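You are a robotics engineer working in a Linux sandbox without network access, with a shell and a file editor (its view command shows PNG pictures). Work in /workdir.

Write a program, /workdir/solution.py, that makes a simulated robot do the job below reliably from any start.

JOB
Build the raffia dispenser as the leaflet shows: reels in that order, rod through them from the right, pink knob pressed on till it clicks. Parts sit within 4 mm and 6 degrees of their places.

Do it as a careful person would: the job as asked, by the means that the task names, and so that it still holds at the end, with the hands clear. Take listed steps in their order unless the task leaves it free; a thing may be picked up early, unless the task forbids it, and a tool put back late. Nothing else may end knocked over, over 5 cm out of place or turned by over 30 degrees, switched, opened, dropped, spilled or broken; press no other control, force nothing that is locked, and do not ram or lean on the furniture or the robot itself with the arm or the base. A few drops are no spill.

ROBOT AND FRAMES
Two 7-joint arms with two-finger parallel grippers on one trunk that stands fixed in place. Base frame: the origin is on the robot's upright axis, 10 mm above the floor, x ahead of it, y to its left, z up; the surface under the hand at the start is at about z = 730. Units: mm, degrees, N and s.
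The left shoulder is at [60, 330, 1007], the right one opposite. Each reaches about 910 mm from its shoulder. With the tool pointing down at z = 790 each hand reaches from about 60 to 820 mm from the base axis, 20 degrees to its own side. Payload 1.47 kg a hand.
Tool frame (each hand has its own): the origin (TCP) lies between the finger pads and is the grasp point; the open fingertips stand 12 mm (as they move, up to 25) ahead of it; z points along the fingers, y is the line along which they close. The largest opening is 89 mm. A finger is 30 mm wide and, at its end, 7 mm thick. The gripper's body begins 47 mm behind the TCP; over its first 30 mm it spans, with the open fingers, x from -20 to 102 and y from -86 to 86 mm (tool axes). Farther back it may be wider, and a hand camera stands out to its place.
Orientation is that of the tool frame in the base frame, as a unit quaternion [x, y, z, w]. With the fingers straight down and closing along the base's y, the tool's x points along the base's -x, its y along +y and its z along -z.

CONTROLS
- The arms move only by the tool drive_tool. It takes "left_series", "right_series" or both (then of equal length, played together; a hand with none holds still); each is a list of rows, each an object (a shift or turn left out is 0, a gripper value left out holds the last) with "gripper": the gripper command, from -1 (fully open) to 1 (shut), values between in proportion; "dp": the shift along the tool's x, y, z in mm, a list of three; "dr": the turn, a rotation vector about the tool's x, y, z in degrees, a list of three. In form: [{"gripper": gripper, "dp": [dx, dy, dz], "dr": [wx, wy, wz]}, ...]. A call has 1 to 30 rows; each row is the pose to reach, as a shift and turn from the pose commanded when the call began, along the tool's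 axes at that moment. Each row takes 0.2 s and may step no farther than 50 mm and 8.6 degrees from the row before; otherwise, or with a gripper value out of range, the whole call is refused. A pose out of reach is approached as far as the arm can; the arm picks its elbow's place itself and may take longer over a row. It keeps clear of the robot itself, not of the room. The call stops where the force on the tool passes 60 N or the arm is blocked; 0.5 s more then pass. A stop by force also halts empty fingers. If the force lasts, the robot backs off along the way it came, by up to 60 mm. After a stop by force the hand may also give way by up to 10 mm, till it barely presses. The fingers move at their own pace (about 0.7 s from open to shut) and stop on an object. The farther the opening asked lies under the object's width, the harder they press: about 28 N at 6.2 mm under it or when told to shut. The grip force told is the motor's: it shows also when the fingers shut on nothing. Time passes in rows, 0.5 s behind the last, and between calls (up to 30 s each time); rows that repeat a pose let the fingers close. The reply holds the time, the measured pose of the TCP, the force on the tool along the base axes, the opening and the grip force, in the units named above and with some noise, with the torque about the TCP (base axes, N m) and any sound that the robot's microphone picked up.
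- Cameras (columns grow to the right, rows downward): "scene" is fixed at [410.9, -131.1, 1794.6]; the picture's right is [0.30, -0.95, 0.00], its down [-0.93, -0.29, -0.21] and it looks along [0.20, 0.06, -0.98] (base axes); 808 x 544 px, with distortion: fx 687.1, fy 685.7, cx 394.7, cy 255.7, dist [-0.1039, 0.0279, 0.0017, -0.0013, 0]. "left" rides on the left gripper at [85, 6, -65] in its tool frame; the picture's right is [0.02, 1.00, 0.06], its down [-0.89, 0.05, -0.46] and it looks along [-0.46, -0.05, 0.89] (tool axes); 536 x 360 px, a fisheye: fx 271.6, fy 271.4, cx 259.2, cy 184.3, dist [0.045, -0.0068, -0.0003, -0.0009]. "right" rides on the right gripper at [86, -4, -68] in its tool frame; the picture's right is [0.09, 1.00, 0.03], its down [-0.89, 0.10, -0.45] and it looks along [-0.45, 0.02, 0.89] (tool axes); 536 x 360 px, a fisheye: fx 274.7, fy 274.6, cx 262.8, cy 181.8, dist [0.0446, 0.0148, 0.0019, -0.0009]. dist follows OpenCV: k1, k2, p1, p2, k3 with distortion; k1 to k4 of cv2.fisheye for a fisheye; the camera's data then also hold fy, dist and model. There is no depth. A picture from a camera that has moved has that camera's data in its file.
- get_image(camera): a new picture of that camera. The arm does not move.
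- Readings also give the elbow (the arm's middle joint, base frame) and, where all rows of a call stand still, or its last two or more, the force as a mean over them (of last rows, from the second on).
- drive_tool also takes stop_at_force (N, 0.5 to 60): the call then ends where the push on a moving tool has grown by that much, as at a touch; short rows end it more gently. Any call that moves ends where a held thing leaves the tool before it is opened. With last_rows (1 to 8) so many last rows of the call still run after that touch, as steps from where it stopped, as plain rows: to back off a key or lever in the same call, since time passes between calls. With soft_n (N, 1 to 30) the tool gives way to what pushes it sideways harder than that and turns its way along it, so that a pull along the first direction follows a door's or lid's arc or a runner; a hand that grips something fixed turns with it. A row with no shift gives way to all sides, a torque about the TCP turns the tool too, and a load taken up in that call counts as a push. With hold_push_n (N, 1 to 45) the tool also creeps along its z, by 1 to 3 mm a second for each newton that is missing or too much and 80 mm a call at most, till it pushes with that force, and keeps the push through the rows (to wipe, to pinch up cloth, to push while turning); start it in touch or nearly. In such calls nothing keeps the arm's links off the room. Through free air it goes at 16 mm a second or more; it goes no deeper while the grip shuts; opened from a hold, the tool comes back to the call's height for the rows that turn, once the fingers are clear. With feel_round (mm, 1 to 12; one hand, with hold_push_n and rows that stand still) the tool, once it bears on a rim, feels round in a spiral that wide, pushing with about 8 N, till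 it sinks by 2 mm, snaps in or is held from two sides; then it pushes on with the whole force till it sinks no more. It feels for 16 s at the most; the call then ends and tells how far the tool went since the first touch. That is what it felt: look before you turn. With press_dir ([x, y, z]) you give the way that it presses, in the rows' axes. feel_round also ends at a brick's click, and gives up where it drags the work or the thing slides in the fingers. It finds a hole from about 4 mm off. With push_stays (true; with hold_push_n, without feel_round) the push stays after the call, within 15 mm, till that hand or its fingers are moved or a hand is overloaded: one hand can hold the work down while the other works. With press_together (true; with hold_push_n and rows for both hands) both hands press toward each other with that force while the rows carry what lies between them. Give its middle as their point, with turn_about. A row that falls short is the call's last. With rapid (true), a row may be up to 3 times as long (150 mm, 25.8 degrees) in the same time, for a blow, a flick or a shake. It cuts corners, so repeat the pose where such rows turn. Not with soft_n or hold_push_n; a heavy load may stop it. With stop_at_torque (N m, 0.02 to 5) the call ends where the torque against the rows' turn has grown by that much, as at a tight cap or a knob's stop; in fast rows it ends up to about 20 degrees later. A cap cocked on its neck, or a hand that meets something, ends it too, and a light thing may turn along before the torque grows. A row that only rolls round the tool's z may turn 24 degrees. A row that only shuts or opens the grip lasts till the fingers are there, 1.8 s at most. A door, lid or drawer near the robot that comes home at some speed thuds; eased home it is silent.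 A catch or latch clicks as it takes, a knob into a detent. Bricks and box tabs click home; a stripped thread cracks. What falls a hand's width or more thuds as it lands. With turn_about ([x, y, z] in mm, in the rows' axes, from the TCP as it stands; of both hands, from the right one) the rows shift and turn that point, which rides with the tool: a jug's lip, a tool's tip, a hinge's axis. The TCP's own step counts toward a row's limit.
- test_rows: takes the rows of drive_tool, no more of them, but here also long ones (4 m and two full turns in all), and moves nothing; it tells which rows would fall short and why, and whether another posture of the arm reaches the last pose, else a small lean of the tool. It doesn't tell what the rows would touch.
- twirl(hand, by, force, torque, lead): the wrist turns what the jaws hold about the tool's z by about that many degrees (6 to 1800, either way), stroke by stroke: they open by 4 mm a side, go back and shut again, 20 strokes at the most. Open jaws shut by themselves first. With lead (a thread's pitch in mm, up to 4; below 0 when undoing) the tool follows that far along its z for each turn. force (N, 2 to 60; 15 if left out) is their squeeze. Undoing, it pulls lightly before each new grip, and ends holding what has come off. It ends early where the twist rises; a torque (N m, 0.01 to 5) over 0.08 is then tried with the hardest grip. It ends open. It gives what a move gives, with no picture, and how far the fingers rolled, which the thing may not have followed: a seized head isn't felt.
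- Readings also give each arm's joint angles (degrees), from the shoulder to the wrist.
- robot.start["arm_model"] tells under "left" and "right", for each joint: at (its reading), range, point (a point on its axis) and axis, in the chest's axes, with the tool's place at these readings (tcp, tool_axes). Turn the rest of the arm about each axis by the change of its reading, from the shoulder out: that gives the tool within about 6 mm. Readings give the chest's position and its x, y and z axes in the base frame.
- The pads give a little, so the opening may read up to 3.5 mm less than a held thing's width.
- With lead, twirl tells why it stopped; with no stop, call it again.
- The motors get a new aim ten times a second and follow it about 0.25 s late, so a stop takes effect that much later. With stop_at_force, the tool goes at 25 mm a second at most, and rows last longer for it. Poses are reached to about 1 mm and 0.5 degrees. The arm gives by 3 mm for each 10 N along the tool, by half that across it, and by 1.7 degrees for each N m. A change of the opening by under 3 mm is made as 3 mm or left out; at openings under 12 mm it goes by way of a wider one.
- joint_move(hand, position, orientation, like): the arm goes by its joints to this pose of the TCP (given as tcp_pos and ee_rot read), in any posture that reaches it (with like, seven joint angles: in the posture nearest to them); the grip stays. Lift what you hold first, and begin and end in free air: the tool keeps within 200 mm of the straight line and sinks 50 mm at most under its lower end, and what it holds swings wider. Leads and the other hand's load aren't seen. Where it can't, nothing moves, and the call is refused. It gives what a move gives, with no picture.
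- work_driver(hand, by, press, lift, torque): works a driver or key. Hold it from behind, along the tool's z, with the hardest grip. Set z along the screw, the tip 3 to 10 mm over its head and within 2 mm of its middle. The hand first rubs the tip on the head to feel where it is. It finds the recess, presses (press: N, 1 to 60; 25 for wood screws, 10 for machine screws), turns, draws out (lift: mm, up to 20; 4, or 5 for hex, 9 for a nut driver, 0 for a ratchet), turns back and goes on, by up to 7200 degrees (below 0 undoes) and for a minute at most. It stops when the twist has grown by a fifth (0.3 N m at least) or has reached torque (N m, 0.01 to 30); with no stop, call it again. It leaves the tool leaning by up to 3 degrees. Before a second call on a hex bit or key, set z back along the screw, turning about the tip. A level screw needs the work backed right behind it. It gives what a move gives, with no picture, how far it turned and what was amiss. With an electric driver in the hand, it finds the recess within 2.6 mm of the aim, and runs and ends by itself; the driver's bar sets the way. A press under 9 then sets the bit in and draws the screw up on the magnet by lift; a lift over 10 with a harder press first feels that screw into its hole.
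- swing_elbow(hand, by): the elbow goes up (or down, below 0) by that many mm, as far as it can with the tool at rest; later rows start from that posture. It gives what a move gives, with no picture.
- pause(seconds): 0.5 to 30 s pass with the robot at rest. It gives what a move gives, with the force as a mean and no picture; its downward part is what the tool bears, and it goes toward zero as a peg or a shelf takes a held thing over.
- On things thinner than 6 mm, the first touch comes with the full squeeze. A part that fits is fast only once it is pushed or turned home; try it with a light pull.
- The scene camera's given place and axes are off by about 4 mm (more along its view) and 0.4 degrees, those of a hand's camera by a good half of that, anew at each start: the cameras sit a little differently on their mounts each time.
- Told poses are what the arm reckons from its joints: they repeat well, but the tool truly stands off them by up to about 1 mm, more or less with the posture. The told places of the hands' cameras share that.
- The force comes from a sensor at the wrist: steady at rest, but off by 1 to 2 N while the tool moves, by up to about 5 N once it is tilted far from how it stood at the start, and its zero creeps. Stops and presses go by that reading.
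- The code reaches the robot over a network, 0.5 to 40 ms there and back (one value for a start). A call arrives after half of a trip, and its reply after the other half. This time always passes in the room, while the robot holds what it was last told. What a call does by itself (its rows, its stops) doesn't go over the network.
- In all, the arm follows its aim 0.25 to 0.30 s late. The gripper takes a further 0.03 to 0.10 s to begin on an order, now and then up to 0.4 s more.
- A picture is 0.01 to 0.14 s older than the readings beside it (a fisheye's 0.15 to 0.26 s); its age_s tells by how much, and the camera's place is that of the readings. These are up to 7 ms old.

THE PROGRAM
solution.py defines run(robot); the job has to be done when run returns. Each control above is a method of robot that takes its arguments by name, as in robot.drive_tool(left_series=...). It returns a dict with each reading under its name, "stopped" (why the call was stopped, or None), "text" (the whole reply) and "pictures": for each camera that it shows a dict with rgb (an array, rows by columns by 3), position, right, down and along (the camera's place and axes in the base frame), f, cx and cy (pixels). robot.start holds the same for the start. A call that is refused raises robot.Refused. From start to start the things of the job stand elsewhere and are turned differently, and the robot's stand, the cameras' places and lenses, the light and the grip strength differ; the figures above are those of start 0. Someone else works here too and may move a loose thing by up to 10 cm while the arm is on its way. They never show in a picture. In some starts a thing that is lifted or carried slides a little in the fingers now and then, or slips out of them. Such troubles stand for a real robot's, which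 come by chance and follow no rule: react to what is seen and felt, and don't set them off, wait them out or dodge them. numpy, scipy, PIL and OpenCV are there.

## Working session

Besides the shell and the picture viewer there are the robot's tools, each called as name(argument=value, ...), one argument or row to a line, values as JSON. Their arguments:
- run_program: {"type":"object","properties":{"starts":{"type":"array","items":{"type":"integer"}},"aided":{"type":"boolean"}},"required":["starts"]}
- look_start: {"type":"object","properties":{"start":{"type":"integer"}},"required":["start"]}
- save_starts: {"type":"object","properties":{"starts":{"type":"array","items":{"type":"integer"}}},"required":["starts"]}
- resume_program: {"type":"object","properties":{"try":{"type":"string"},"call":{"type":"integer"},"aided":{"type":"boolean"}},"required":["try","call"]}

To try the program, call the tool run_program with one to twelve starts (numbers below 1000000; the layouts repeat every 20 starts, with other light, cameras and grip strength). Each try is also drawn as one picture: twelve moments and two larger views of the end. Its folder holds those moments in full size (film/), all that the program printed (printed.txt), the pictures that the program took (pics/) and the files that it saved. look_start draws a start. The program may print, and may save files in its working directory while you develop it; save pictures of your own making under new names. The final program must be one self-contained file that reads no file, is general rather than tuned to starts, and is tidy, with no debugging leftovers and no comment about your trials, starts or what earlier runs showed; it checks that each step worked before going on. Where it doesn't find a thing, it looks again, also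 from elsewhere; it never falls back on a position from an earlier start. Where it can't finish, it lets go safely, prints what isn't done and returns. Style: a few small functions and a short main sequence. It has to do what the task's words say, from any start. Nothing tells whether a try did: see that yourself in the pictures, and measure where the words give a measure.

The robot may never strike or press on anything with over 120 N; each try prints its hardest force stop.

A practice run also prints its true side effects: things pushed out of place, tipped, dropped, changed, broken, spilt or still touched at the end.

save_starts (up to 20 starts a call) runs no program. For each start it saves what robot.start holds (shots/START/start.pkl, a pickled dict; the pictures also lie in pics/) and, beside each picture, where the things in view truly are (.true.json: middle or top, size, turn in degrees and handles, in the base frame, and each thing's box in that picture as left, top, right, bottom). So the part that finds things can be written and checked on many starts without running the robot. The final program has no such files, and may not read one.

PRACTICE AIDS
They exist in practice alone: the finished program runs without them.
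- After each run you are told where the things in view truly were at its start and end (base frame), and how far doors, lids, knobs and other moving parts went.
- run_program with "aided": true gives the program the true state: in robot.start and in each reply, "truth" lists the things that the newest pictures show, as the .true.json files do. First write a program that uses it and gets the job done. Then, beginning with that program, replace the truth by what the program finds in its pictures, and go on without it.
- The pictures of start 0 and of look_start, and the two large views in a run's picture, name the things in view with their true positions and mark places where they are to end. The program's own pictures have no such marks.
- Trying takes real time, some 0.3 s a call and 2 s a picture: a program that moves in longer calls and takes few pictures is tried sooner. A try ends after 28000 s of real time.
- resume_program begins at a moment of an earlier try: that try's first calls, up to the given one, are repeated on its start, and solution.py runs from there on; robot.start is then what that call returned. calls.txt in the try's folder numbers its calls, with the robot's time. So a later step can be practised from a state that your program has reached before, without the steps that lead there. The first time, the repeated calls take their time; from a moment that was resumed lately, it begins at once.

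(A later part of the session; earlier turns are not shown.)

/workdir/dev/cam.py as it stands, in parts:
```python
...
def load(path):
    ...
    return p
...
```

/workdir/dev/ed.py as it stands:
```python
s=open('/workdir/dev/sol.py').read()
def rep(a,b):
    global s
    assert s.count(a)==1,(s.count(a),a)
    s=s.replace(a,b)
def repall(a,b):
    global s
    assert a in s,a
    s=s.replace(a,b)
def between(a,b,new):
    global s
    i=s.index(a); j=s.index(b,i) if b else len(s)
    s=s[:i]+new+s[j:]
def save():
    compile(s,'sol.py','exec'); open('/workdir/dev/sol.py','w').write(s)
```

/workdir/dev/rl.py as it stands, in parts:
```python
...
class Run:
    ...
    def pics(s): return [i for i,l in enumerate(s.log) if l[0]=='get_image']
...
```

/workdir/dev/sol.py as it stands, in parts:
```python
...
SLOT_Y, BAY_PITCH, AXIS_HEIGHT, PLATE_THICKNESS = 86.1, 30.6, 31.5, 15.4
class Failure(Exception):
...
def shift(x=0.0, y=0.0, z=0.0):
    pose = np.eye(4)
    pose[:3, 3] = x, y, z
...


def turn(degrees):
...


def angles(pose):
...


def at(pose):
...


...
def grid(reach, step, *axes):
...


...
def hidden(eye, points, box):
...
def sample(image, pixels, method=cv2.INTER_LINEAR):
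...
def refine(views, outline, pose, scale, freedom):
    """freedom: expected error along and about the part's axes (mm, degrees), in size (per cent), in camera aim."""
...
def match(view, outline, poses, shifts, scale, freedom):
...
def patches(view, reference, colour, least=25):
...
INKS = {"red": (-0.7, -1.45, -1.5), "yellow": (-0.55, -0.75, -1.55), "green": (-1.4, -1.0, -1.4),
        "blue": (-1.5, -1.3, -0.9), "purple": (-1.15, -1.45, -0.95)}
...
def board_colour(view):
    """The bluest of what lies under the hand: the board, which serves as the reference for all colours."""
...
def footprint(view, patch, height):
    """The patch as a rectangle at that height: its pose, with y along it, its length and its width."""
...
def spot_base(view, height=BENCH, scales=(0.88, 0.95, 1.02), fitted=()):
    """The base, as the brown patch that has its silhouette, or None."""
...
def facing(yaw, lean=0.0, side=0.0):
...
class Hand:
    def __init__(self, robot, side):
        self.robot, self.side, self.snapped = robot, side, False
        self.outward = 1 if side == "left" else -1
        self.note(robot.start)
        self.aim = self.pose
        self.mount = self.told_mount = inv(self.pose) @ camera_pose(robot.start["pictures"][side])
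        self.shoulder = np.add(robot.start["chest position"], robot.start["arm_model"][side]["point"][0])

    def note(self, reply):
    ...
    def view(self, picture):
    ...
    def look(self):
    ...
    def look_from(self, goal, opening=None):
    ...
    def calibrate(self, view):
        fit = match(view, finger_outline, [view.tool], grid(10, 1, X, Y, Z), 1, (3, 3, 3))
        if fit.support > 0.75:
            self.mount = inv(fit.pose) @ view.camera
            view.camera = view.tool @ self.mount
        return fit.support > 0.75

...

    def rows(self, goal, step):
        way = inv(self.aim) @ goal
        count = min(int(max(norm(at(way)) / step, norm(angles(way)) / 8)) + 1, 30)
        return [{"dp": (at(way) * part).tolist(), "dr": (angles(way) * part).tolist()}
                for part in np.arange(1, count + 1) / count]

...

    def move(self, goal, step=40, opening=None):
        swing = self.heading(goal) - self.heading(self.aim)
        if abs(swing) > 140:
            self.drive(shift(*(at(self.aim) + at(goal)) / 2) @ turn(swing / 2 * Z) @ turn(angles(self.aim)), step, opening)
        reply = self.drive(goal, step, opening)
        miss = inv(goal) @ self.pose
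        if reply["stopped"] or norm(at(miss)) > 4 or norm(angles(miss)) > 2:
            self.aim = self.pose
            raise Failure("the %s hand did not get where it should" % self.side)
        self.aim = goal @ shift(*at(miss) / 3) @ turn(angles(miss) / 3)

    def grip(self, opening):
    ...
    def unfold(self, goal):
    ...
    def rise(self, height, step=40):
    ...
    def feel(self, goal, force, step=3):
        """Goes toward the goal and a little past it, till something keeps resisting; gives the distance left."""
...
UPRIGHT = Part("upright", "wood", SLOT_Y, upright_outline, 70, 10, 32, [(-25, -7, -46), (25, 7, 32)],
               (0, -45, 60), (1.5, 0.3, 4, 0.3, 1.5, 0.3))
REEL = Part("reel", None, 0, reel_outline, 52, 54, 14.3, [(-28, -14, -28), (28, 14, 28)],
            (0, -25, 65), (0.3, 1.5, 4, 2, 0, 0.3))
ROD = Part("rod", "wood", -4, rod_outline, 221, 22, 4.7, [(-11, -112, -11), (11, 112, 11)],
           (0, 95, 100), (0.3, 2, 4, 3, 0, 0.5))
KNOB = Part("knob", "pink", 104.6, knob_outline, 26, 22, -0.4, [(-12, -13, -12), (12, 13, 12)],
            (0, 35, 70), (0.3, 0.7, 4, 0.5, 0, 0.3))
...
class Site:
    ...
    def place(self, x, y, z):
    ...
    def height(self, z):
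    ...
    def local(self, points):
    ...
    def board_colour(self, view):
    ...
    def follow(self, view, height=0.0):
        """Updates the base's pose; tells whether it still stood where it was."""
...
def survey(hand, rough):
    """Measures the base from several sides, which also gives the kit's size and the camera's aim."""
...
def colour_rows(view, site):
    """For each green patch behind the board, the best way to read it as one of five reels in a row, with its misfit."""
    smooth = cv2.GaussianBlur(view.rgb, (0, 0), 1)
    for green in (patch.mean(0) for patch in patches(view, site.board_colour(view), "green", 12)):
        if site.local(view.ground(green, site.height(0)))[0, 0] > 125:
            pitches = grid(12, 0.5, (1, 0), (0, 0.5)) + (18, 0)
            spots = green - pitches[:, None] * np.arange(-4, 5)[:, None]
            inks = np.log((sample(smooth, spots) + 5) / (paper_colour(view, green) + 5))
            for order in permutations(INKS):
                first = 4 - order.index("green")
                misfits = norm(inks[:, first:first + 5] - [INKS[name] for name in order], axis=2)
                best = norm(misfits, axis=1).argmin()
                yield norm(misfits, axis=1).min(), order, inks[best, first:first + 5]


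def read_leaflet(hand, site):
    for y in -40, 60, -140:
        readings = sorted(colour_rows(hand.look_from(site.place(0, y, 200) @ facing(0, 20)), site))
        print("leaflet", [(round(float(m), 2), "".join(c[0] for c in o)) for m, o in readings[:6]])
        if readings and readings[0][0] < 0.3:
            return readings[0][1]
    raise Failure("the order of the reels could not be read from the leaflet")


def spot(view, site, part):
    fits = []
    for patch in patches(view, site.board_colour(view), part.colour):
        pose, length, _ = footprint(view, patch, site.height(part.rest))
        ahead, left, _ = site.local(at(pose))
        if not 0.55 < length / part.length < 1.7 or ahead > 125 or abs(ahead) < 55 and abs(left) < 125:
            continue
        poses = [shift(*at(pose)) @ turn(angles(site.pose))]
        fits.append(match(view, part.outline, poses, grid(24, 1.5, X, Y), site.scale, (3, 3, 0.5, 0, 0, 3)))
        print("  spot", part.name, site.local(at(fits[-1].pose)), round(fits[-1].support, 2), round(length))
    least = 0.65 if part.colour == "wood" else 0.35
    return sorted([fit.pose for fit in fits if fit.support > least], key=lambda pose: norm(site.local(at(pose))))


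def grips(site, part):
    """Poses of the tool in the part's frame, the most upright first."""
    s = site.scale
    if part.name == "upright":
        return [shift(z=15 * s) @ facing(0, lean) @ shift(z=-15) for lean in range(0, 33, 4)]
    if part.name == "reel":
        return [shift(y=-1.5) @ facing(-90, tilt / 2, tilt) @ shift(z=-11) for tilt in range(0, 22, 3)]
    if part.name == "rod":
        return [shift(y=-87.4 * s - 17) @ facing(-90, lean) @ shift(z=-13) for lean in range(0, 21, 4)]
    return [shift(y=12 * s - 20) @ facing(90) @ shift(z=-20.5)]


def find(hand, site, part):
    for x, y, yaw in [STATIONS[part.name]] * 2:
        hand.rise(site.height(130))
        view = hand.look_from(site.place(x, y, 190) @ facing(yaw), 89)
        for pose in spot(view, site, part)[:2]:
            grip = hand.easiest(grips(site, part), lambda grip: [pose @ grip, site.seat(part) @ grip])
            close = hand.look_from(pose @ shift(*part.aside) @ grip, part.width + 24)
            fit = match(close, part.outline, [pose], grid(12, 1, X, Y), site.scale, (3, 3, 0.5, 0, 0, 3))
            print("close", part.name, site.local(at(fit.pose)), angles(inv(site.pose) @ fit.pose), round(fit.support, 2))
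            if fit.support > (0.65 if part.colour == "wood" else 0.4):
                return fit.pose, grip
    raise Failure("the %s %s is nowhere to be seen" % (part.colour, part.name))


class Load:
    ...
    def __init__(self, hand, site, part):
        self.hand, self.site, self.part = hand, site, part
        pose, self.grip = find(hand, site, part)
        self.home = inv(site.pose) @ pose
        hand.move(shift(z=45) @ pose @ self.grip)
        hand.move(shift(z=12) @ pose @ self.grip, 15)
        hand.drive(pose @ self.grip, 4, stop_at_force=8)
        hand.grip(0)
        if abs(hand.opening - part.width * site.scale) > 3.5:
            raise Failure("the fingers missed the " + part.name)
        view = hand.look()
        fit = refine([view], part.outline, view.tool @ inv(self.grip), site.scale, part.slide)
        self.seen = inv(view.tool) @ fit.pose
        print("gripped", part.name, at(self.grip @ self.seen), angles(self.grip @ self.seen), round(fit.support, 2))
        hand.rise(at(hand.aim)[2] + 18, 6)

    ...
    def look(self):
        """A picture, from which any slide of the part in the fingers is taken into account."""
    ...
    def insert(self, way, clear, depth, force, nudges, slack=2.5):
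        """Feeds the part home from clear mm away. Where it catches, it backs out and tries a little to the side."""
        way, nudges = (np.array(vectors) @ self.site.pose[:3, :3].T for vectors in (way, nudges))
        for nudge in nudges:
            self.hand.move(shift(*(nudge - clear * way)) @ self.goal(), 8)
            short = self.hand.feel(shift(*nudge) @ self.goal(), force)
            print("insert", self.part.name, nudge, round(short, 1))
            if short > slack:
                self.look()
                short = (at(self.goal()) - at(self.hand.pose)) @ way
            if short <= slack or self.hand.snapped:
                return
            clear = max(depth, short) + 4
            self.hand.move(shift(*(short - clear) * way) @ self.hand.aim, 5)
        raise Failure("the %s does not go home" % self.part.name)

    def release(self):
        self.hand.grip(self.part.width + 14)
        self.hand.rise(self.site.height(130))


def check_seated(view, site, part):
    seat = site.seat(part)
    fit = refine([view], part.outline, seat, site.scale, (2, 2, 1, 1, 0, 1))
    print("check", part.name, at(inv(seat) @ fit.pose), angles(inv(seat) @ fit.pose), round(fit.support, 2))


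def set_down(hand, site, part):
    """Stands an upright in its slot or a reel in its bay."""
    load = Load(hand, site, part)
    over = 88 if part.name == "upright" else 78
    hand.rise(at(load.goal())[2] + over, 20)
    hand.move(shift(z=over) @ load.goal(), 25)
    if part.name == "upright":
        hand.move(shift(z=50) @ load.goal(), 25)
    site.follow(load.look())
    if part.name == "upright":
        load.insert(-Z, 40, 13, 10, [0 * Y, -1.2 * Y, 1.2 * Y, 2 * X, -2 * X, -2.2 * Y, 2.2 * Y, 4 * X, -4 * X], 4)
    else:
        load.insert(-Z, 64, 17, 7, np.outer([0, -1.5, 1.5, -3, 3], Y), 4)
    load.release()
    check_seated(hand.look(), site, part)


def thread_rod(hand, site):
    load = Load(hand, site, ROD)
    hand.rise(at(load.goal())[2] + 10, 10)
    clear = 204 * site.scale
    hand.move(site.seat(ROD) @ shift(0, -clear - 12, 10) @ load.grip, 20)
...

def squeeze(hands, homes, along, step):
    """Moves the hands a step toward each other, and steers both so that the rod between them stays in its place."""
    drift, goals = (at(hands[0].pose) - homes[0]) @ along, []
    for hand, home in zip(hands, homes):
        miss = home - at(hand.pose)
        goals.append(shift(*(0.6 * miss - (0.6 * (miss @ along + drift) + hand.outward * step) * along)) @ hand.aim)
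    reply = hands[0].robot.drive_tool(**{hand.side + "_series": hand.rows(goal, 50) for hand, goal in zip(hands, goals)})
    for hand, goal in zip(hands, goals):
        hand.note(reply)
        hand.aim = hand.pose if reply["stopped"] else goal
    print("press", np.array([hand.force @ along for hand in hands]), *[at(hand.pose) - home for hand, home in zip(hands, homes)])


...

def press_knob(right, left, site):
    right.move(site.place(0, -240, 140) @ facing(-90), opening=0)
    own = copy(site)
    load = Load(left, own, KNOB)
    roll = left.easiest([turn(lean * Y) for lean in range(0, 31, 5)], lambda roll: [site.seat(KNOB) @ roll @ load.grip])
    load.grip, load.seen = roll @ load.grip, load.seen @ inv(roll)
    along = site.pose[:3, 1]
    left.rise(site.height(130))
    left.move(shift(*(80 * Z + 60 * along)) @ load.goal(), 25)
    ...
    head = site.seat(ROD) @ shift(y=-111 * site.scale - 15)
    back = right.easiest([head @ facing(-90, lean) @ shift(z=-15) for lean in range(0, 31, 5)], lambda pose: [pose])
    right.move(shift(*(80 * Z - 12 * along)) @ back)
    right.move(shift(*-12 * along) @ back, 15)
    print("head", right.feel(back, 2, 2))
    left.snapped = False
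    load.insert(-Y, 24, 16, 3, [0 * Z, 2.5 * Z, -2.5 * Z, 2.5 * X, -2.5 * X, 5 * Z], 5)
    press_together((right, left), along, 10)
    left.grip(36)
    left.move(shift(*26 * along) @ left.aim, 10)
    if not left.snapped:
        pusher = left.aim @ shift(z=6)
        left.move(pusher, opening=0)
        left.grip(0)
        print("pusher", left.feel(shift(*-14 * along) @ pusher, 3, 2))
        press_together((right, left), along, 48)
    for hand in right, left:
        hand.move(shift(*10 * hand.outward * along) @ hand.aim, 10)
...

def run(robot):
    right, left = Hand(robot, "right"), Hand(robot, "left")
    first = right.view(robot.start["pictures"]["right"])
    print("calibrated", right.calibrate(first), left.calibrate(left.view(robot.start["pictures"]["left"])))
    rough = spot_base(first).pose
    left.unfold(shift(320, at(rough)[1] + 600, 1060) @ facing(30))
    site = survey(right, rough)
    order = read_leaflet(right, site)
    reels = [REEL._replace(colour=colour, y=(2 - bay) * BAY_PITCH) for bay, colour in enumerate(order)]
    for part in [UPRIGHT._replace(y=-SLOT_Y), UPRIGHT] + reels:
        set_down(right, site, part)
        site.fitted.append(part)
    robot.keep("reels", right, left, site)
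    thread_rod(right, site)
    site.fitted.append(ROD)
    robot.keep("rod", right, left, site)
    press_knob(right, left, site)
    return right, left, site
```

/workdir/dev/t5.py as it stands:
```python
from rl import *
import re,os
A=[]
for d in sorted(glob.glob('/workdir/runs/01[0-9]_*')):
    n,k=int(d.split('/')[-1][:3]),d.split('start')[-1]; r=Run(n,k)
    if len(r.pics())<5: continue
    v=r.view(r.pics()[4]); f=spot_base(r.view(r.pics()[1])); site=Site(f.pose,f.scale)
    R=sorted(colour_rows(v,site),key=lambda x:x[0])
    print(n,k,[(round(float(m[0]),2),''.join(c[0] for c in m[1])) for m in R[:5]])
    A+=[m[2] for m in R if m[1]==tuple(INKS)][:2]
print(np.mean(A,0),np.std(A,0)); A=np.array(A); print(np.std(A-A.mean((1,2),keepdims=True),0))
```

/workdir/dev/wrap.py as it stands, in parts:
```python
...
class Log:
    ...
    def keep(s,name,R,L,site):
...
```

View /workdir/dev/a.png

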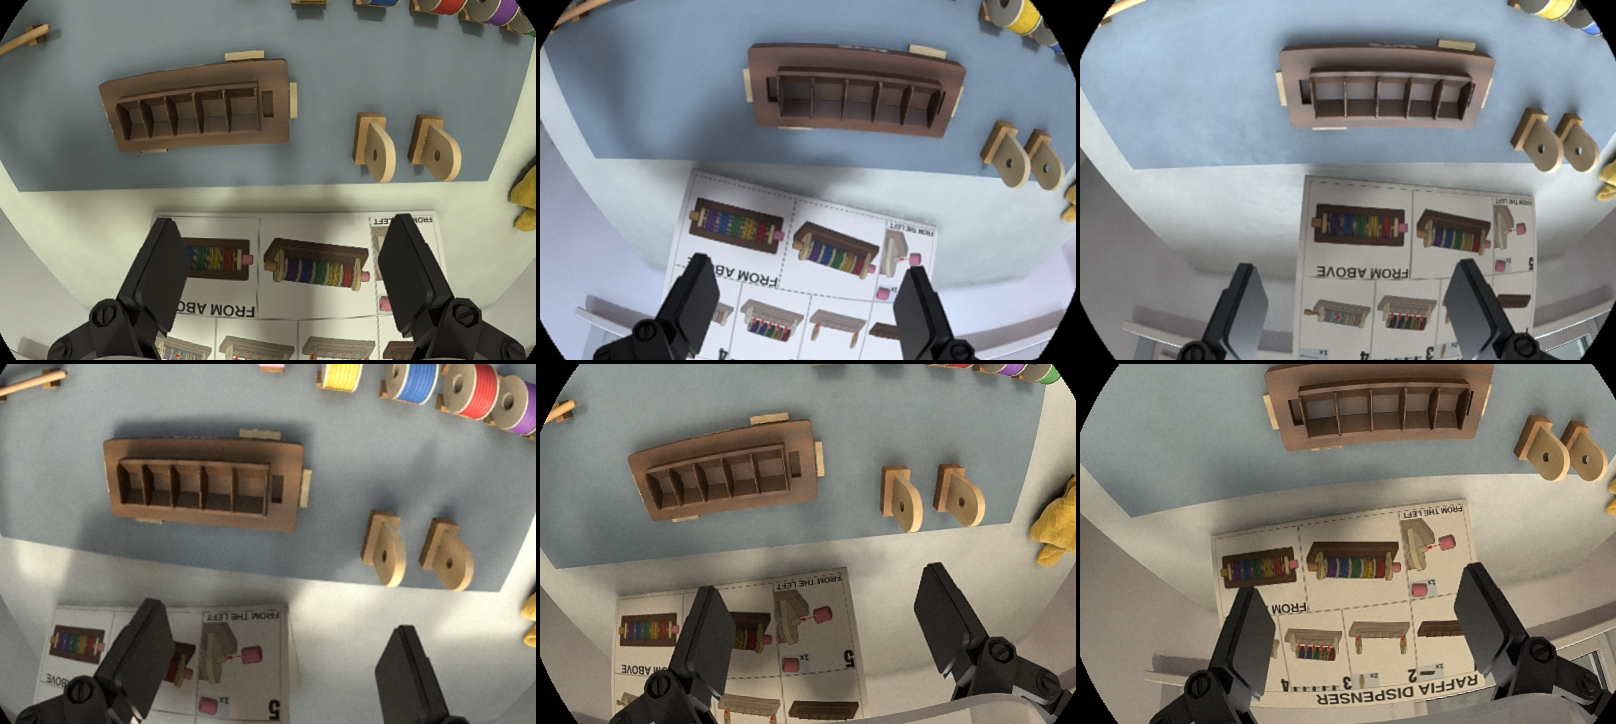

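```bash
cd /workdir/dev; cat > e.py <<'E'
from ed import *
rep('''                misfits = norm(inks[:, first:first + 5] - [INKS[name] for name in order], axis=2)
                best = norm(misfits, axis=1).argmin()
                yield norm(misfits, axis=1).min(), order, inks[best, first:first + 5]
''','''                errors = (inks[:, first:first + 5] - [INKS[name] for name in order]).reshape(-1, 15)
                yield norm(errors - 0.7 * errors.mean(1, keepdims=True), axis=1).min(), order
''')
between("def read_leaflet","def spot(",'''def read_leaflet(hand, site):
    """The reels' colours from left to right."""
    readings = []
    for y, doubt in (-40, 0.22), (50, 0.28), (-130, 0.5):
        readings += colour_rows(hand.look_from(site.place(0, y, 190) @ facing(0, 30)), site)
        print("leaflet", [(round(float(m), 2), "".join(c[0] for c in o)) for m, o in sorted(readings)[:5]])
        if readings and min(readings)[0] < doubt:
            return min(readings)[1]
    raise Failure("the order of the reels could not be read from the leaflet")


''')
save()
E
python e.py; sed -i '/A+=/d;/^print(np.mean/d' t5.py; python t5.py
```

```text
10 0 [(0.11, 'rygbp'), (0.55, 'rygpb'), (0.65, 'ygbpr'), (0.66, 'prygb'), (0.69, 'rpygb')]
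10 1 [(0.25, 'rygbp'), (0.41, 'ygbpr'), (0.52, 'prygb'), (0.59, 'rygpb'), (0.66, 'ygpbr')]
10 10 [(0.49, 'rygbp'), (0.59, 'rygpb'), (0.59, 'prygb'), (0.61, 'rpygb'), (0.64, 'yrgpb')]
10 14 [(0.18, 'rygbp'), (0.41, 'ygbpr'), (0.56, 'rygpb'), (0.58, 'prygb'), (0.67, 'ygpbr')]
10 4 [(0.21, 'rygbp'), (0.45, 'ygbpr'), (0.52, 'rygpb'), (0.56, 'prygb'), (0.66, 'ygpbr')]
11 1 [(0.07, 'rygbp'), (0.13, 'rygbp'), (0.37, 'ygbpr'), (0.44, 'ygbpr'), (0.49, 'prygb')]
11 11 [(0.11, 'rygbp'), (0.26, 'rygbp'), (0.44, 'ygbpr'), (0.46, 'ygbpr'), (0.53, 'rygpb')]
11 12 [(0.23, 'rygbp'), (0.23, 'rygbp'), (0.4, 'ygbpr'), (0.52, 'prygb'), (0.57, 'rygpb')]
11 14 [(0.1, 'rygbp'), (0.28, 'rygbp'), (0.46, 'ygbpr'), (0.53, 'rygpb'), (0.54, 'ygbpr')]
11 3 [(0.29, 'rygbp'), (0.37, 'rygbp'), (0.55, 'prygb'), (0.55, 'ygbpr'), (0.57, 'rygpb')]
11 4 [(0.15, 'rygbp'), (0.21, 'rygbp'), (0.45, 'ygbpr'), (0.52, 'prygb'), (0.54, 'ygbpr')]
11 5 [(0.23, 'rygbp'), (0.3, 'rygbp'), (0.46, 'ygbpr'), (0.48, 'prygb'), (0.52, 'prygb')]
11 7 [(0.14, 'rygbp'), (0.19, 'rygbp'), (0.41, 'ygbpr'), (0.51, 'prygb'), (0.53, 'ygbpr')]
```

```bash
cd /workdir/runs; grep -h "^close\|^gripped\|^held\|^follow\|^insert\|^check\|^site\|^calib" 011_start12/out.txt | cut -c1-200;  echo; grep  "^insert" 011_*/out.txt | grep -v "\[ *-\?0\. *-\?0\. *-\?0\.\]"; grep -c . 011_*/out.txt | head -0; grep "snap" 011_*/out.txt | sed 's/ j\[[^]]*\]//g' | cut -c1-200
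```

```text
calibrated True True
site [ 656.66 -174.01  771.46] [0.   0.   3.04] 0.9705206970754827 0.9328125
close upright [-132.64  127.6    32.13] [ 0.    0.   -0.61] 0.41
close upright [ 45.38 200.42  31.89] [ 0.    0.   -0.06] 0.97
gripped upright [ 0.32  0.15 -1.19] [-0.24  0.09 -0.01] 0.82
held upright [-0.25  0.1  -1.96] [ 0.09  0.15 -0.03] 0.98
held upright [-1.58  0.11 -0.21] [ 0.09  0.19 -0.04] 1.0
follow [-0.02  0.06  0.  ] -0.03 0.99
insert upright [0. 0. 0.] 1.1
check upright [-0.17  0.32  0.24] [ 0.02  0.   -0.24] 1.0
close upright [-132.76  126.82   32.06] [ 0.    0.   -3.53] 0.43
close upright [ 45.06 275.14  31.85] [0.   0.   0.05] 0.94
gripped upright [0.17 0.18 0.34] [-0.11 -0.05 -0.06] 0.7
held upright [-0.03  0.   -0.73] [-0.22  0.09  0.02] 0.92
held upright [-1.04 -0.    0.23] [-0.19  0.03  0.02] 0.89
follow [-0.13  0.18  0.  ] -0.05 0.93
insert upright [0. 0. 0.] 0.4
check upright [ 0.4  -0.15  0.27] [-0.05 -0.   -0.02] 1.0
close reel [-124.65  249.88   14.52] [0.   0.   0.07] 0.84
gripped reel [ 0.18 -0.68 -0.54] [ 1.09 -0.   -0.01] 0.69
held reel [-0.02 -0.11 -0.02] [-0.11  0.   -0.01] 0.82
held reel [-0.02 -0.08  0.01] [-0.13  0.   -0.01] 0.82
follow [ 0.07 -0.3   0.  ] -0.13 0.93
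insert reel [0. 0. 0.] -0.4
check reel [-0.31  0.34  0.59] [-0.48 -0.   -0.28] 0.66
close reel [-124.97  129.95   14.6 ] [0.   0.   0.28] 0.73
gripped reel [ 0.2   0.78 -0.1 ] [ 0.71 -0.   -0.05] 0.73
held reel [ 0.01 -0.19 -0.07] [-0.22  0.   -0.03] 0.82
held reel [ 0.02 -0.13 -0.02] [-0.25 -0.   -0.03] 0.8
follow [0.23 0.05 0.  ] -0.14 0.97
insert reel [0. 0. 0.] -0.6
check reel [-0.52  0.62  0.49] [-0.76 -0.   -0.27] 0.74
close reel [-126.74  365.52   14.54] [0.   0.   0.24] 0.78
gripped reel [ 0.14  0.42 -0.08] [ 0.85 -0.    0.02] 0.77
held reel [0.05 0.02 0.  ] [ 0.07 -0.   -0.  ] 0.8
held reel [0.05 0.08 0.06] [ 0.03 -0.   -0.  ] 0.77
follow [-0.22 -0.09  0.  ] 0.11 0.95
insert reel [0. 0. 0.] -1.1
check reel [-0.02  1.43  0.43] [ 1.99 -0.   -0.18] 0.64
close reel [-125.45  189.73   14.46] [0.   0.   0.16] 0.77
gripped reel [ 0.19 -0.01 -0.3 ] [ 0.85 -0.   -0.01] 0.82
held reel [-0.    0.03  0.  ] [ 0.06 -0.   -0.03] 0.76
held reel [-0.01  0.07  0.04] [ 0.04 -0.   -0.03] 0.76
follow [-0.05  0.26  0.  ] -0.05 0.94
insert reel [0. 0. 0.] -0.9
check reel [-0.12  0.72  0.53] [-0.73  0.   -0.01] 0.77
close reel [-125.87  309.58   14.45] [0.   0.   0.25] 0.76
gripped reel [ 0.16  0.27 -1.07] [ 0.62 -0.    0.02] 0.82
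held reel [ 0.05 -0.06 -0.05] [ 0.07  0.   -0.01] 0.83
held reel [ 0.05 -0.07 -0.06] [ 0.08 -0.   -0.01] 0.83
follow [0.19 0.8  0.  ] 0.04 0.83
insert reel [0. 0. 0.] 0.3
check reel [0.24 1.52 0.72] [ 0.27 -0.   -0.23] 0.7
close rod [-124.06 -264.2     4.4 ] [0.   0.   0.09] 0.96
gripped rod [ 0.75  0.24 -2.12] [-1.1   0.   -0.27] 0.88
held rod [-0.02 -0.11 -0.58] [-0.32 -0.   -0.05] 0.94
held rod [-0.03 -2.57  0.59] [ 1.15 -0.   -0.05] 0.88
insert rod [0. 0. 0.] -1.4
held rod [-0.17 -0.79  0.35] [-0.1  -0.    0.06] 0.35
held rod [-0.19 -0.43  1.07] [0.11 0.   0.13] 0.41
follow [0.38 0.13 0.  ] 0.09 0.6
check rod [ 0.44 -0.74  0.16] [ 0.04  0.   -0.16] 0.42
close knob [-125.13   71.09   -0.57] [ 0.    0.   -0.36] 0.84
gripped knob [-0.32  0.59 -0.37] [-0.07 -0.   -0.  ] 0.94
held knob [-0.11  0.32 -0.11] [-0.04  0.    0.03] 0.86
held knob [-0.11  0.64 -0.35] [-0.03 -0.    0.03] 0.86
follow [0.14 0.25 0.36] 0.05 0.89
insert knob [0. 0. 0.] 1.4

011_start1/out.txt:  #237 drive t324.0 l [648.3,-83.6,814.6] F[0.3,4.3,0.1] o21.5 g28.0 r [651.5,-325.5,808.1] F[0.0,-4.4,0.1] o0.0 g22.3 heard: snap
011_start11/out.txt:  #266 drive t338.5 l [476.4,-159.1,800.1] F[-0.9,20.9,9.5] o0.0 g14.7 r [450.8,-411.0,800.0] F[-3.9,-24.1,4.0] o0.0 g15.3 heard: snap
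011_start12/out.txt:  #285 drive t369.0 l [650.2,-43.7,816.4] F[-3.0,27.9,7.3] o0.0 g21.9 r [663.9,-298.1,817.3] F[-0.4,-27.0,4.7] o0.0 g22.0 heard: snap
011_start14/out.txt:  #258 drive t339.2 l [442.5,5.7,810.7] F[0.0,16.3,4.5] o0.0 g22.0 r [430.4,-245.2,811.6] F[-0.2,-18.3,3.1] o0.0 g21.8 heard: snap
011_start3/out.txt:  #284 drive t364.3 l [491.9,-36.8,806.9] F[-2.5,26.1,9.3] o0.0 g22.1 r [516.0,-290.4,805.6] F[3.3,-31.1,1.6] o0.0 g22.4 heard: snap
011_start4/out.txt:  #262 drive t343.6 l [488.8,53.6,809.6] F[-1.1,13.8,0.2] o0.0 g22.1 r [504.7,-191.5,810.6] F[1.3,-13.8,0.2] o0.0 g21.3 heard: snap
```

```bash
cd /workdir/runs; grep -h "^check" 011_*/out.txt | awk '{print $2, $NF}' | sort | awk '{a[$1]=a[$1]" "$2} END{for(k in a) print k,a[k]}'; grep -h "^close" 011_*/out.txt | awk '{print $2, $NF}' | sort | awk '{a[$1]=a[$1]" "$2} END{for(k in a) print "close",k,a[k]}';  grep -h "^follow" 011_*/out.txt | awk '{print $NF}' | sort | head -12 | xargs; grep -h "spot" 011_start7/out.txt  011_start3/out.txt; grep -h "^insert" 011_*/out.txt | awk '{print $2, $NF}' | sort | awk '{a[$1]=a[$1]" "$2} END{for(k in a) print k,a[k]}'; grep -h "^head\|^pusher" 011_*/out.txt | cut -c1-12 | xargs;  grep -h "^check rod\|^check upr" 011_*/out.txt
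```

```text
rod  0.37 0.42 0.44 0.51 0.59 0.61 0.63
upright  0.97 0.97 0.98 0.98 0.98 0.98 1.0 1.0 1.0 1.0 1.0 1.0 1.0 1.0
reel  0.51 0.62 0.62 0.63 0.64 0.66 0.66 0.66 0.66 0.67 0.69 0.69 0.7 0.7 0.71 0.72 0.72 0.72 0.72 0.72 0.73 0.74 0.76 0.77 0.78 0.78 0.78 0.79 0.79 0.79 0.79 0.8 0.83 0.83 0.83
close rod  0.87 0.93 0.94 0.94 0.94 0.96 0.96
close upright  0.39 0.41 0.43 0.55 0.55 0.6 0.86 0.89 0.91 0.93 0.94 0.94 0.94 0.94 0.95 0.96 0.96 0.97 0.97 0.98
close reel  0.72 0.73 0.73 0.73 0.73 0.74 0.74 0.74 0.74 0.74 0.75 0.75 0.75 0.75 0.75 0.76 0.76 0.76 0.76 0.76 0.76 0.76 0.76 0.77 0.78 0.78 0.78 0.78 0.78 0.79 0.79 0.8 0.8 0.81 0.84
close knob  0.7 0.82 0.82 0.84 0.88 0.89 0.91
0.44 0.48 0.56 0.6 0.7 0.77 0.79 0.82 0.83 0.83 0.85 0.86
  spot upright [ 44.76 200.17  31.91] 0.93 83
  spot upright [ 44.74 275.3   31.91] 0.97 91
  spot upright [ 24.71 181.52  31.97] 0.51 54
  spot upright [ 44.92 275.78  31.89] 0.98 91
  spot reel [-123.56  250.58   14.32] 0.89 39
  spot reel [-124.86  130.52   14.32] 0.9 32
  spot reel [-126.12  371.02   14.26] 0.5 50
  spot reel [-125.82  190.01   14.3 ] 0.97 29
  spot reel [-126.22  310.17   14.28] 0.89 48
  spot rod [-125.25 -262.68    4.43] 0.92 218
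  spot knob [-125.56   71.57   -0.48] 0.91 25
  spot knob [48.92 66.35 -0.36] 0.8 22
  spot upright [-120.26  122.06   32.02] 0.8 43
  spot upright [-141.96 -166.28   32.  ] 0.0 102
  spot upright [ 44.73 200.03  31.88] 0.95 83
  spot upright [ 44.8  275.07  31.89] 0.97 95
  spot upright [-120.31  121.83   32.03] 0.8 45
  spot upright [-143.92 -163.82   32.  ] 0.85 104
  spot upright [ 22.84 181.42  31.96] 0.39 53
  spot upright [ 45.   274.69  31.91] 0.96 89
  spot upright [-120.99  121.14   32.  ] 0.75 48
  spot upright [-143.51 -164.66   31.98] 0.0 102
  spot upright [ 22.55 181.54  31.98] 0.39 53
  spot upright [ 44.98 274.4   31.94] 0.97 95
  spot reel [-125.88  250.28   14.37] 0.81 49
  spot reel [-126.16  129.85   14.4 ] 0.72 50
  spot reel [106.24 697.64  14.3 ] 0.0 61
  spot reel [-129.92  368.47   14.15] 0.81 49
  spot reel [-127.05  189.33   14.38] 0.68 49
  spot reel [-129.01  309.08   14.34] 0.78 50
  spot rod [-125.51 -262.82    4.58] 0.97 219
  spot knob [-126.73   70.1    -0.36] 0.93 25
rod  -1.4 -1.5 -1.6 -1.7 -2.1 -2.2 -2.4
upright  -0.0 -1.2 -2.0 0.3 0.4 0.4 0.4 0.7 0.8 0.8 0.9 1.0 1.1 1.1
reel  -0.3 -0.3 -0.3 -0.4 -0.4 -0.4 -0.5 -0.5 -0.6 -0.6 -0.6 -0.7 -0.7 -0.7 -0.8 -0.8 -0.8 -0.8 -0.8 -0.8 -0.8 -0.9 -0.9 -1.0 -1.0 -1.1 -1.3 -1.3 -1.4 -1.5 -1.5 -2.6 0.0 0.0 0.3
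knob  -0.0 0.9 0.9 0.9 1.4 2.3
head -1.4777 head -1.1692 pusher 0.828 head -1.2349 pusher -0.15 head -1.5705 pusher 1.777 head -0.3503 pusher 0.803 head -2.2479 pusher -0.02
check upright [0.42 0.04 0.33] [ 0.17 -0.    0.05] 1.0
check upright [-0.39  0.25  0.15] [0.35 0.   0.3 ] 0.98
check rod [-0.5   0.75 -0.12] [ 0.21 -0.    0.51] 0.51
check upright [0.73 0.73 0.05] [ 0.01 -0.   -0.02] 1.0
check upright [-1.03  0.06 -0.19] [-0.   0.   0.1] 1.0
check rod [ 0.59  0.28 -0.03] [ 0.3  -0.    0.11] 0.37
check upright [-0.17  0.32  0.24] [ 0.02  0.   -0.24] 1.0
check upright [ 0.4  -0.15  0.27] [-0.05 -0.   -0.02] 1.0
check rod [ 0.44 -0.74  0.16] [ 0.04  0.   -0.16] 0.42
check upright [ 0.27  0.25 -0.07] [-0.02  0.   -0.12] 0.98
check upright [0.66 0.09 0.11] [ 0.01 -0.   -0.14] 1.0
check rod [-0.19  0.27 -0.19] [ 0.35  0.   -0.08] 0.61
check upright [ 0.19 -0.38  0.19] [-0.19  0.    0.  ] 0.97
check upright [ 0.68 -0.01  0.2 ] [-0.25 -0.   -0.16] 1.0
check rod [-0.29 -1.85  0.05] [ 0.07 -0.    0.43] 0.59
check upright [ 0.73 -0.37  0.53] [-0.24 -0.   -0.26] 0.97
check upright [0.37 0.06 0.44] [-0.05  0.   -0.16] 0.98
check rod [-1.05 -0.79 -0.32] [ 0.44 -0.   -0.05] 0.63
check upright [0.76 0.45 0.03] [ 0.15 -0.   -0.2 ] 0.98
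check upright [0.85 0.01 0.08] [ 0.1  -0.    0.05] 1.0
check rod [ 0.05 -0.02  0.04] [-0.17  0.   -0.11] 0.44
```

```bash
cd /workdir/dev; cp sol.py sol_v3.py; cat > e.py <<'E'
from ed import *
between("    profile = np.mean(","    places = steps",'''    strip = np.array([sample(view.rgb, lines + k * along, cv2.INTER_CUBIC) for k in range(-2, 3)])
    slope = norm((strip[:, :, 3:] - strip[:, :, :-3]).mean(0), axis=2) / 1.5
    slant = norm((strip[3:, :, 1:] + strip[3:, :, :-1] - strip[:2, :, 1:] - strip[:2, :, :-1]).mean(0), axis=2) / 6
    peaks = slope[:, 1:-1] >= np.max([slope[:, :-2], slope[:, 2:], 2.5 * slant[:, 2:-2].clip(1)], 0)
''')
save()
E
python e.py; cat >> rl.py <<'E'
def site_of(r):
    v=[r.view(i) for i in r.pics()[:4]]; h=types.SimpleNamespace(unfold=lambda p:0,look=lambda:v.pop(0),look_from=lambda p:v.pop(0))
    import io,contextlib
    with contextlib.redirect_stdout(io.StringIO()): s=survey(h,np.eye(4))
    r.h['right'].mount=h.mount; return s
def runs(n):
    for d in sorted(glob.glob('/workdir/runs/%03d_*'%n)): yield Run(n,d.split('start')[-1])
E
cat > t7.py <<'E'
from rl import *
import sol,sol_v3,collections
new=sol.nearest_edges
for ne in sol_v3.nearest_edges,new:
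  sol.nearest_edges=ne; S=collections.defaultdict(list)
  for r in runs(11):
    site=site_of(r); L=open(r.dir+'/out.txt').read().split('\n'); cols=iter(['red','yellow','green','blue','purple']); last=None; k=0
    for j,l in enumerate(L):
        if ' pic ' not in l: continue
        i=int(l.split()[0][1:]); w=L[j+1].split()
        if not w or w[0] not in('spot','close'): continue
        part={'upright':UPRIGHT,'reel':REEL,'rod':ROD,'knob':KNOB}[w[1]]; v=r.view(i)
        for m in L[j+1:]:
            if '#' in m: break
            p=np.array(m.split('[')[1].split(']')[0].split(),float); pose=site.place(*p)
            true=any(part.name in t['name'] and norm((t['centre']-at(pose))[:2])<10 for t in r.log[i][2]['truth'])
            f=match(v,part.outline,[pose],grid(6,1,X,Y),site.scale,(3,3,.5,0,0,3))
            S[w[0],w[1],true].append(int(f.support*100))
  for k in sorted(S): x=sorted(S[k]); print(k,x[:8] if k[2] else x[-8:],np.median(x))
E
python t7.py
```

```text
('close', 'knob', False) [60] 60.0
('close', 'knob', True) [81, 81, 86, 88, 88, 90] 87.0
('close', 'reel', True) [69, 71, 73, 73, 73, 73, 74, 74] 76.0
('close', 'rod', True) [88, 93, 93, 94, 94, 95, 96] 94.0
('close', 'upright', False) [22, 52, 55, 57, 62, 63] 56.0
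('close', 'upright', True) [85, 90, 91, 92, 93, 93, 93, 93] 93.0
('spot', 'knob', False) [75] 75.0
('spot', 'knob', True) [65, 68, 68, 76, 90, 90, 93] 76.0
('spot', 'reel', False) [0] 0.0
('spot', 'reel', True) [51, 63, 63, 65, 70, 71, 77, 77] 83.0
('spot', 'rod', True) [77, 80, 90, 92, 93, 93, 97] 92.0
('spot', 'upright', False) [70, 70, 75, 78, 79, 83, 85, 90] 48.5
('spot', 'upright', True) [90, 91, 91, 92, 93, 94, 94, 94] 95.0
('close', 'knob', False) [37] 37.0
('close', 'knob', True) [72, 77, 77, 77, 77, 81] 77.0
('close', 'reel', True) [63, 63, 64, 64, 64, 65, 65, 65] 68.0
('close', 'rod', True) [84, 88, 90, 90, 90, 90, 92] 90.0
('close', 'upright', False) [17, 34, 40, 41, 41, 42] 40.5
('close', 'upright', True) [76, 80, 82, 84, 84, 86, 87, 88] 87.5
('spot', 'knob', False) [59] 59.0
('spot', 'knob', True) [58, 63, 63, 65, 79, 81, 86] 65.0
('spot', 'reel', False) [0] 0.0
('spot', 'reel', True) [48, 55, 57, 58, 62, 65, 65, 66] 72.0
('spot', 'rod', True) [76, 78, 86, 86, 86, 86, 91] 86.0
('spot', 'upright', False) [29, 31, 40, 43, 47, 48, 50, 50] 21.5
('spot', 'upright', True) [80, 80, 81, 84, 84, 85, 87, 87] 89.0
```

```bash
cd /workdir/dev; cat > e.py <<'E'
from ed import *
rep("self.robot, self.side, self.snapped = robot, side, False","self.robot, self.side, self.snapped, self.load = robot, side, False, None")
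between("    def rows(self","    def move(self",'''    def rows(self, goal, count):
        way = inv(self.aim) @ goal
        return [{"dp": (at(way) * part).tolist(), "dr": (angles(way) * part).tolist()}
                for part in np.arange(1, count + 1) / count]

    def drive(self, goal, step=40, opening=None, **options):
        way = inv(self.aim) @ goal
        rows = self.rows(goal, min(int(max(norm(at(way)) / step, norm(angles(way)) / 8)) + 1, 30))
        if opening is not None:
            rows[0]["gripper"] = 1 - 2 * opening / 89
        reply = self.note(self.robot.drive_tool(**{self.side + "_series": rows}, **options))
        self.aim = self.pose if "commanded pose" in reply["text"] else goal
        if "left the tool" in (reply["stopped"] or ""):
            self.load = None
            raise Failure("the part slipped out of the fingers")
        return reply

''')
between("def spot(","def grips",'''def spot(view, site, part):
    """Where the loose part seems to lie, the likeliest place first."""
    fits = []
    for patch in patches(view, site.board_colour(view), part.colour):
        pose, length, _ = footprint(view, patch, site.height(part.rest))
        place = site.local(at(pose))
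        built_in = hidden(site.local(at(view.camera)), place, [(-30, -95, 0), (30, 95, 62 * bool(site.fitted))])
        if 0.5 < length / part.length < 1.7 and place[0] < 125 and not built_in:
            poses = [shift(*at(pose)) @ turn(angles(site.pose))]
            fits.append(match(view, part.outline, poses, grid(24, 1.5, X, Y), site.scale, (3, 3, 0.5, 0, 0, 3)))
            print("  spot", part.name, site.local(at(fits[-1].pose)), round(fits[-1].support, 2), round(length))
    return [fit.pose for fit in sorted(fits, key=lambda fit: -fit.support) if fit.support > 0.3]


''')
rep("""            if fit.support > (0.65 if part.colour == "wood" else 0.4):""","            if fit.support > 0.52:")
rep("        self.home = inv(site.pose) @ pose\n","        self.home, self.entry = pose @ self.grip, None\n")
rep("""        view = hand.look()
        fit = refine([view], part.outline, view.tool @ inv(self.grip)""","""        hand.load, view = self, hand.look()
        fit = refine([view], part.outline, view.tool @ inv(self.grip)""")
rep("""        for nudge in nudges:
""","""        self.entry = shift(*-clear * way) @ self.goal()
        for nudge in nudges:
""")
between("    def release(self)","def set_down",'''    def release(self):
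        self.hand.grip(self.part.width + 14)
        self.hand.load = None

    def put_back(self):
        if self.entry is not None:
            self.hand.move(self.entry, 5)
        self.hand.rise(self.site.height(130))
        self.hand.move(shift(z=(at(self.hand.aim) - at(self.home))[2]) @ self.home)
        self.hand.feel(self.home, 6)
        self.release()


def seated(view, site, part):
    seat = site.seat(part)
    view.obstacles += [(site.seat(other), np.multiply(other.box, site.scale))
                       for other in site.fitted if other not in (part, ROD)]
    fit = refine([view], part.outline, seat, site.scale, (2, 2, 1, 1, 0, 1))
    print("check", part.name, at(inv(seat) @ fit.pose), angles(inv(seat) @ fit.pose), round(fit.support, 2))
    return fit.support > 0.4 and norm(at(inv(seat) @ fit.pose)) < 4


def confirm(hand, site, part):
    """Checks that the part is in its seat, if need be with a second look from elsewhere."""
    hand.rise(site.height(130))
    if not seated(hand.look(), site, part):
        view = hand.look_from(site.place(10, -95 if part is ROD else part.y, 130) @ facing(0), 89)
        if not (site.follow(view) and seated(view, site, part)):
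            raise Failure("the %s is not in its seat" % part.name)


''')
rep("    load.release()\n    check_seated(hand.look(), site, part)\n","    load.release()\n")
rep("    site.follow(load.look())\n    load.release()\n    check_seated(hand.look(), site, ROD)\n","    load.release()\n")
between("def squeeze(","def press_knob",'''def drive_both(hands, goals, count):
    series = {hand.side + "_series": hand.rows(goal, count) for hand, goal in zip(hands, goals)}
    reply = hands[0].robot.drive_tool(**series)
    for hand, goal in zip(hands, goals):
        hand.note(reply)
        hand.aim = hand.pose if reply["stopped"] else goal


def press_together(hands, along, force):
    """Presses till the knob snaps on or the force is reached, steering so that the rod stays in place; eases off."""
    homes, reply = [at(hand.pose) for hand in hands], hands[0].robot.pause(seconds=0.5)
    for hand in hands:
        hand.note(reply)
        hand.aim = hand.pose
    for _ in range(45):
        if hands[1].snapped or max(hand.force @ along * hand.outward for hand in hands) > force:
            break
        misses = [0.6 * (home - at(hand.pose)) for hand, home in zip(hands, homes)]
        drive_both(hands, [shift(*(miss + ((misses[0] - miss) @ along - hand.outward) * along)) @ hand.aim
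                           for hand, miss in zip(hands, misses)], 1)
        print("press", np.array([hand.force @ along for hand in hands]), *[at(hand.pose) - home for hand, home in zip(hands, homes)])
    drive_both(hands, [shift(*0.3 * hand.outward * along) @ hand.pose for hand in hands], 12)
    print("eased", np.array([hand.force @ along for hand in hands]), *[at(hand.pose) - home for hand, home in zip(hands, homes)])
    for hand in hands:
        hand.aim = hand.pose


''')
rep("    left.grip(36)\n","    load.release()\n")
between("def run(",None,'''def recover(hand, site):
    """Lets go safely and takes the hand out of the way."""
    hand.aim = hand.pose
    if hand.load:
        hand.load.put_back()
    elif hand.opening > 3:
        hand.grip(min(hand.opening + 14, 89))
    hand.rise(site.height(170), 15)
    hand.unfold(site.place(-120, 175 + 225 * hand.outward, 240) @ facing(0))


def fit_part(right, left, site, part):
    for tries_left in reversed(range(4)):
        try:
            if part is KNOB:
                return press_knob(right, left, site)
            return thread_rod(right, site) if part is ROD else set_down(right, site, part)
        except Failure as failure:
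            print("RETRY", part.name, failure)
            for hand in (left, right) if part is KNOB else (right,):
                recover(hand, site)
            if not tries_left:
                raise


def run(robot):
    right, left = Hand(robot, "right"), Hand(robot, "left")
    first = right.view(robot.start["pictures"]["right"])
    print("calibrated", right.calibrate(first), left.calibrate(left.view(robot.start["pictures"]["left"])))
    rough = spot_base(first).pose
    left.unfold(shift(320, at(rough)[1] + 600, 1060) @ facing(30))
    site = survey(right, rough)
    order = read_leaflet(right, site)
    reels = [REEL._replace(colour=colour, y=(2 - bay) * BAY_PITCH) for bay, colour in enumerate(order)]
    for part in [UPRIGHT._replace(y=-SLOT_Y), UPRIGHT, *reels, ROD, KNOB]:
        robot.keep(str(len(site.fitted)), right, left, site)
        fit_part(right, left, site, part)
        confirm(right, site, part)
        site.fitted.append(part)
    return right, left, site
''')
rep("""        if fit.support > 0.75:
            self.mount""","""        print("fingers", round(fit.support, 2))
        if fit.support > 0.6:
            self.mount""")
rep("return fit.support > 0.75","return fit.support > 0.6")
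save()
E
python e.py; python t2.py | grep -v fingers | cut -c1-130;  python t2.py | grep fingers | sort | head -5 | xargs
cat > ../solution.py <<'E'
import sys,pickle,traceback; sys.path.insert(0,'/workdir/dev')
import sol
from sol import *
from wrap import Log,restore
def run(robot):
    robot=Log(robot); out=sys.stdout; sys.stdout=open('out.txt','w')
    try:
        R,L,site=sol.run(robot)
    except Failure as e: print('FAIL',e,file=out)
    except Exception: print(traceback.format_exc()[-400:],file=out)
    finally: robot.save(); sys.stdout.close(); sys.stdout=out
    print(*[l for l in open('out.txt') if l.startswith('RETRY')],end='')
E
```

```text
0 (array([-13.22,   4.24]), 0.5, 0.62) 0.7 (array([-6.99,  8.21]), -0.3, 0.73) 0.3
1 (array([-1.39, -0.58]), -0.3, 0.89) 0.4 (array([-3.6 , -0.64]), -0.2, 0.89) 0.4
2 (array([-1.35, -0.03]), -0.3, 0.96) 0.9 (array([-1.2 ,  3.48]), -0.4, 0.88) 0.7
3 (array([-2.42, -0.09]), 0.3, 0.94) 0.4 (array([-1.89,  5.96]), 0.1, 0.93) 0.4
4 (array([ 1.53, -0.41]), -0.1, 0.96) 0.4 (array([-0.81, -3.03]), -0.4, 0.83) 0.5
5 (array([-5.64, 10.47]), -0.2, 0.74) 0.7 (array([ -1.55, -10.4 ]), -0.8, 0.6) 0.4
6 (array([-3.1 , -1.14]), 0.6, 0.89) 0.8 (array([-0.87,  2.54]), 0.5, 0.89) 0.4
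7 (array([-4.59, -0.54]), 0.4, 0.95) 0.4 (array([-2.59,  4.93]), 0.3, 0.95) 0.6
8 (array([ 2.54, -0.28]), 0.4, 0.95) 0.7 (array([ 2.2 , -1.87]), 0.3, 0.95) 0.4
9 (array([-2.21,  0.26]), 0.4, 0.87) 0.4 (array([-7.8,  0.4]), -0.4, 0.9) 0.6
10 (array([ 2.65, -3.36]), 0.3, 0.93) 0.6 (array([ 0.66, -3.61]), 0.1, 0.89) 0.6
11 (array([-3.07, -3.36]), 0.3, 0.93) 1.1 None 0.5
12 (array([8.8 , 3.19]), -0.0, 0.9) 0.4 (array([ 6.09, -7.99]), -0.1, 0.92) 0.4
13 (array([-3.83,  1.06]), -0.3, 0.95) 0.8 (array([-1.55, 11.18]), 0.1, 0.82) 0.3
14 (array([ 0.98, -1.01]), 0.6, 0.93) 0.4 (array([ 0.95, -5.63]), 0.5, 0.97) 0.3
15 (array([-3.07, -1.53]), 0.5, 0.94) 0.6 (array([-0.78,  5.01]), 0.7, 0.9) 0.3
16 (array([  6.98, -11.82]), -0.2, 0.81) 0.3 (array([-2.79,  9.13]), -0.1, 0.94) 0.3
17 (array([-1.85,  1.02]), 0.2, 0.9) 0.3 (array([-2.61,  6.25]), -0.1, 0.82) 0.6
18 (array([ 6.36, -0.51]), 0.2, 0.92) 0.6 (array([  3.36, -10.58]), 0.2, 0.93) 0.7
19 (array([ 7.94, -1.31]), -0.4, 0.92) 0.7 (array([ 12.7 , -14.57]), -0.3, 0.81) 0.4
fingers 0.86 fingers 0.89 fingers 0.9 fingers 0.92 fingers 0.92Traceback (most recent call last):
  File "/workdir/dev/t2.py", line 15, in <module>
    fit = refine(v, partial(base_outline, ()), pose, scale, (5, 5, 5, 0, 0, 2, 3, 0.3, 0.3, 0.3), (7, 5, 3, 2, 2))
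TypeError: refine() takes 5 positional arguments but 6 were given
Traceback (most recent call last):
  File "/workdir/dev/t2.py", line 15, in <module>
    fit = refine(v, partial(base_outline, ()), pose, scale, (5, 5, 5, 0, 0, 2, 3, 0.3, 0.3, 0.3), (7, 5, 3, 2, 2))
TypeError: refine() takes 5 positional arguments but 6 were given
```

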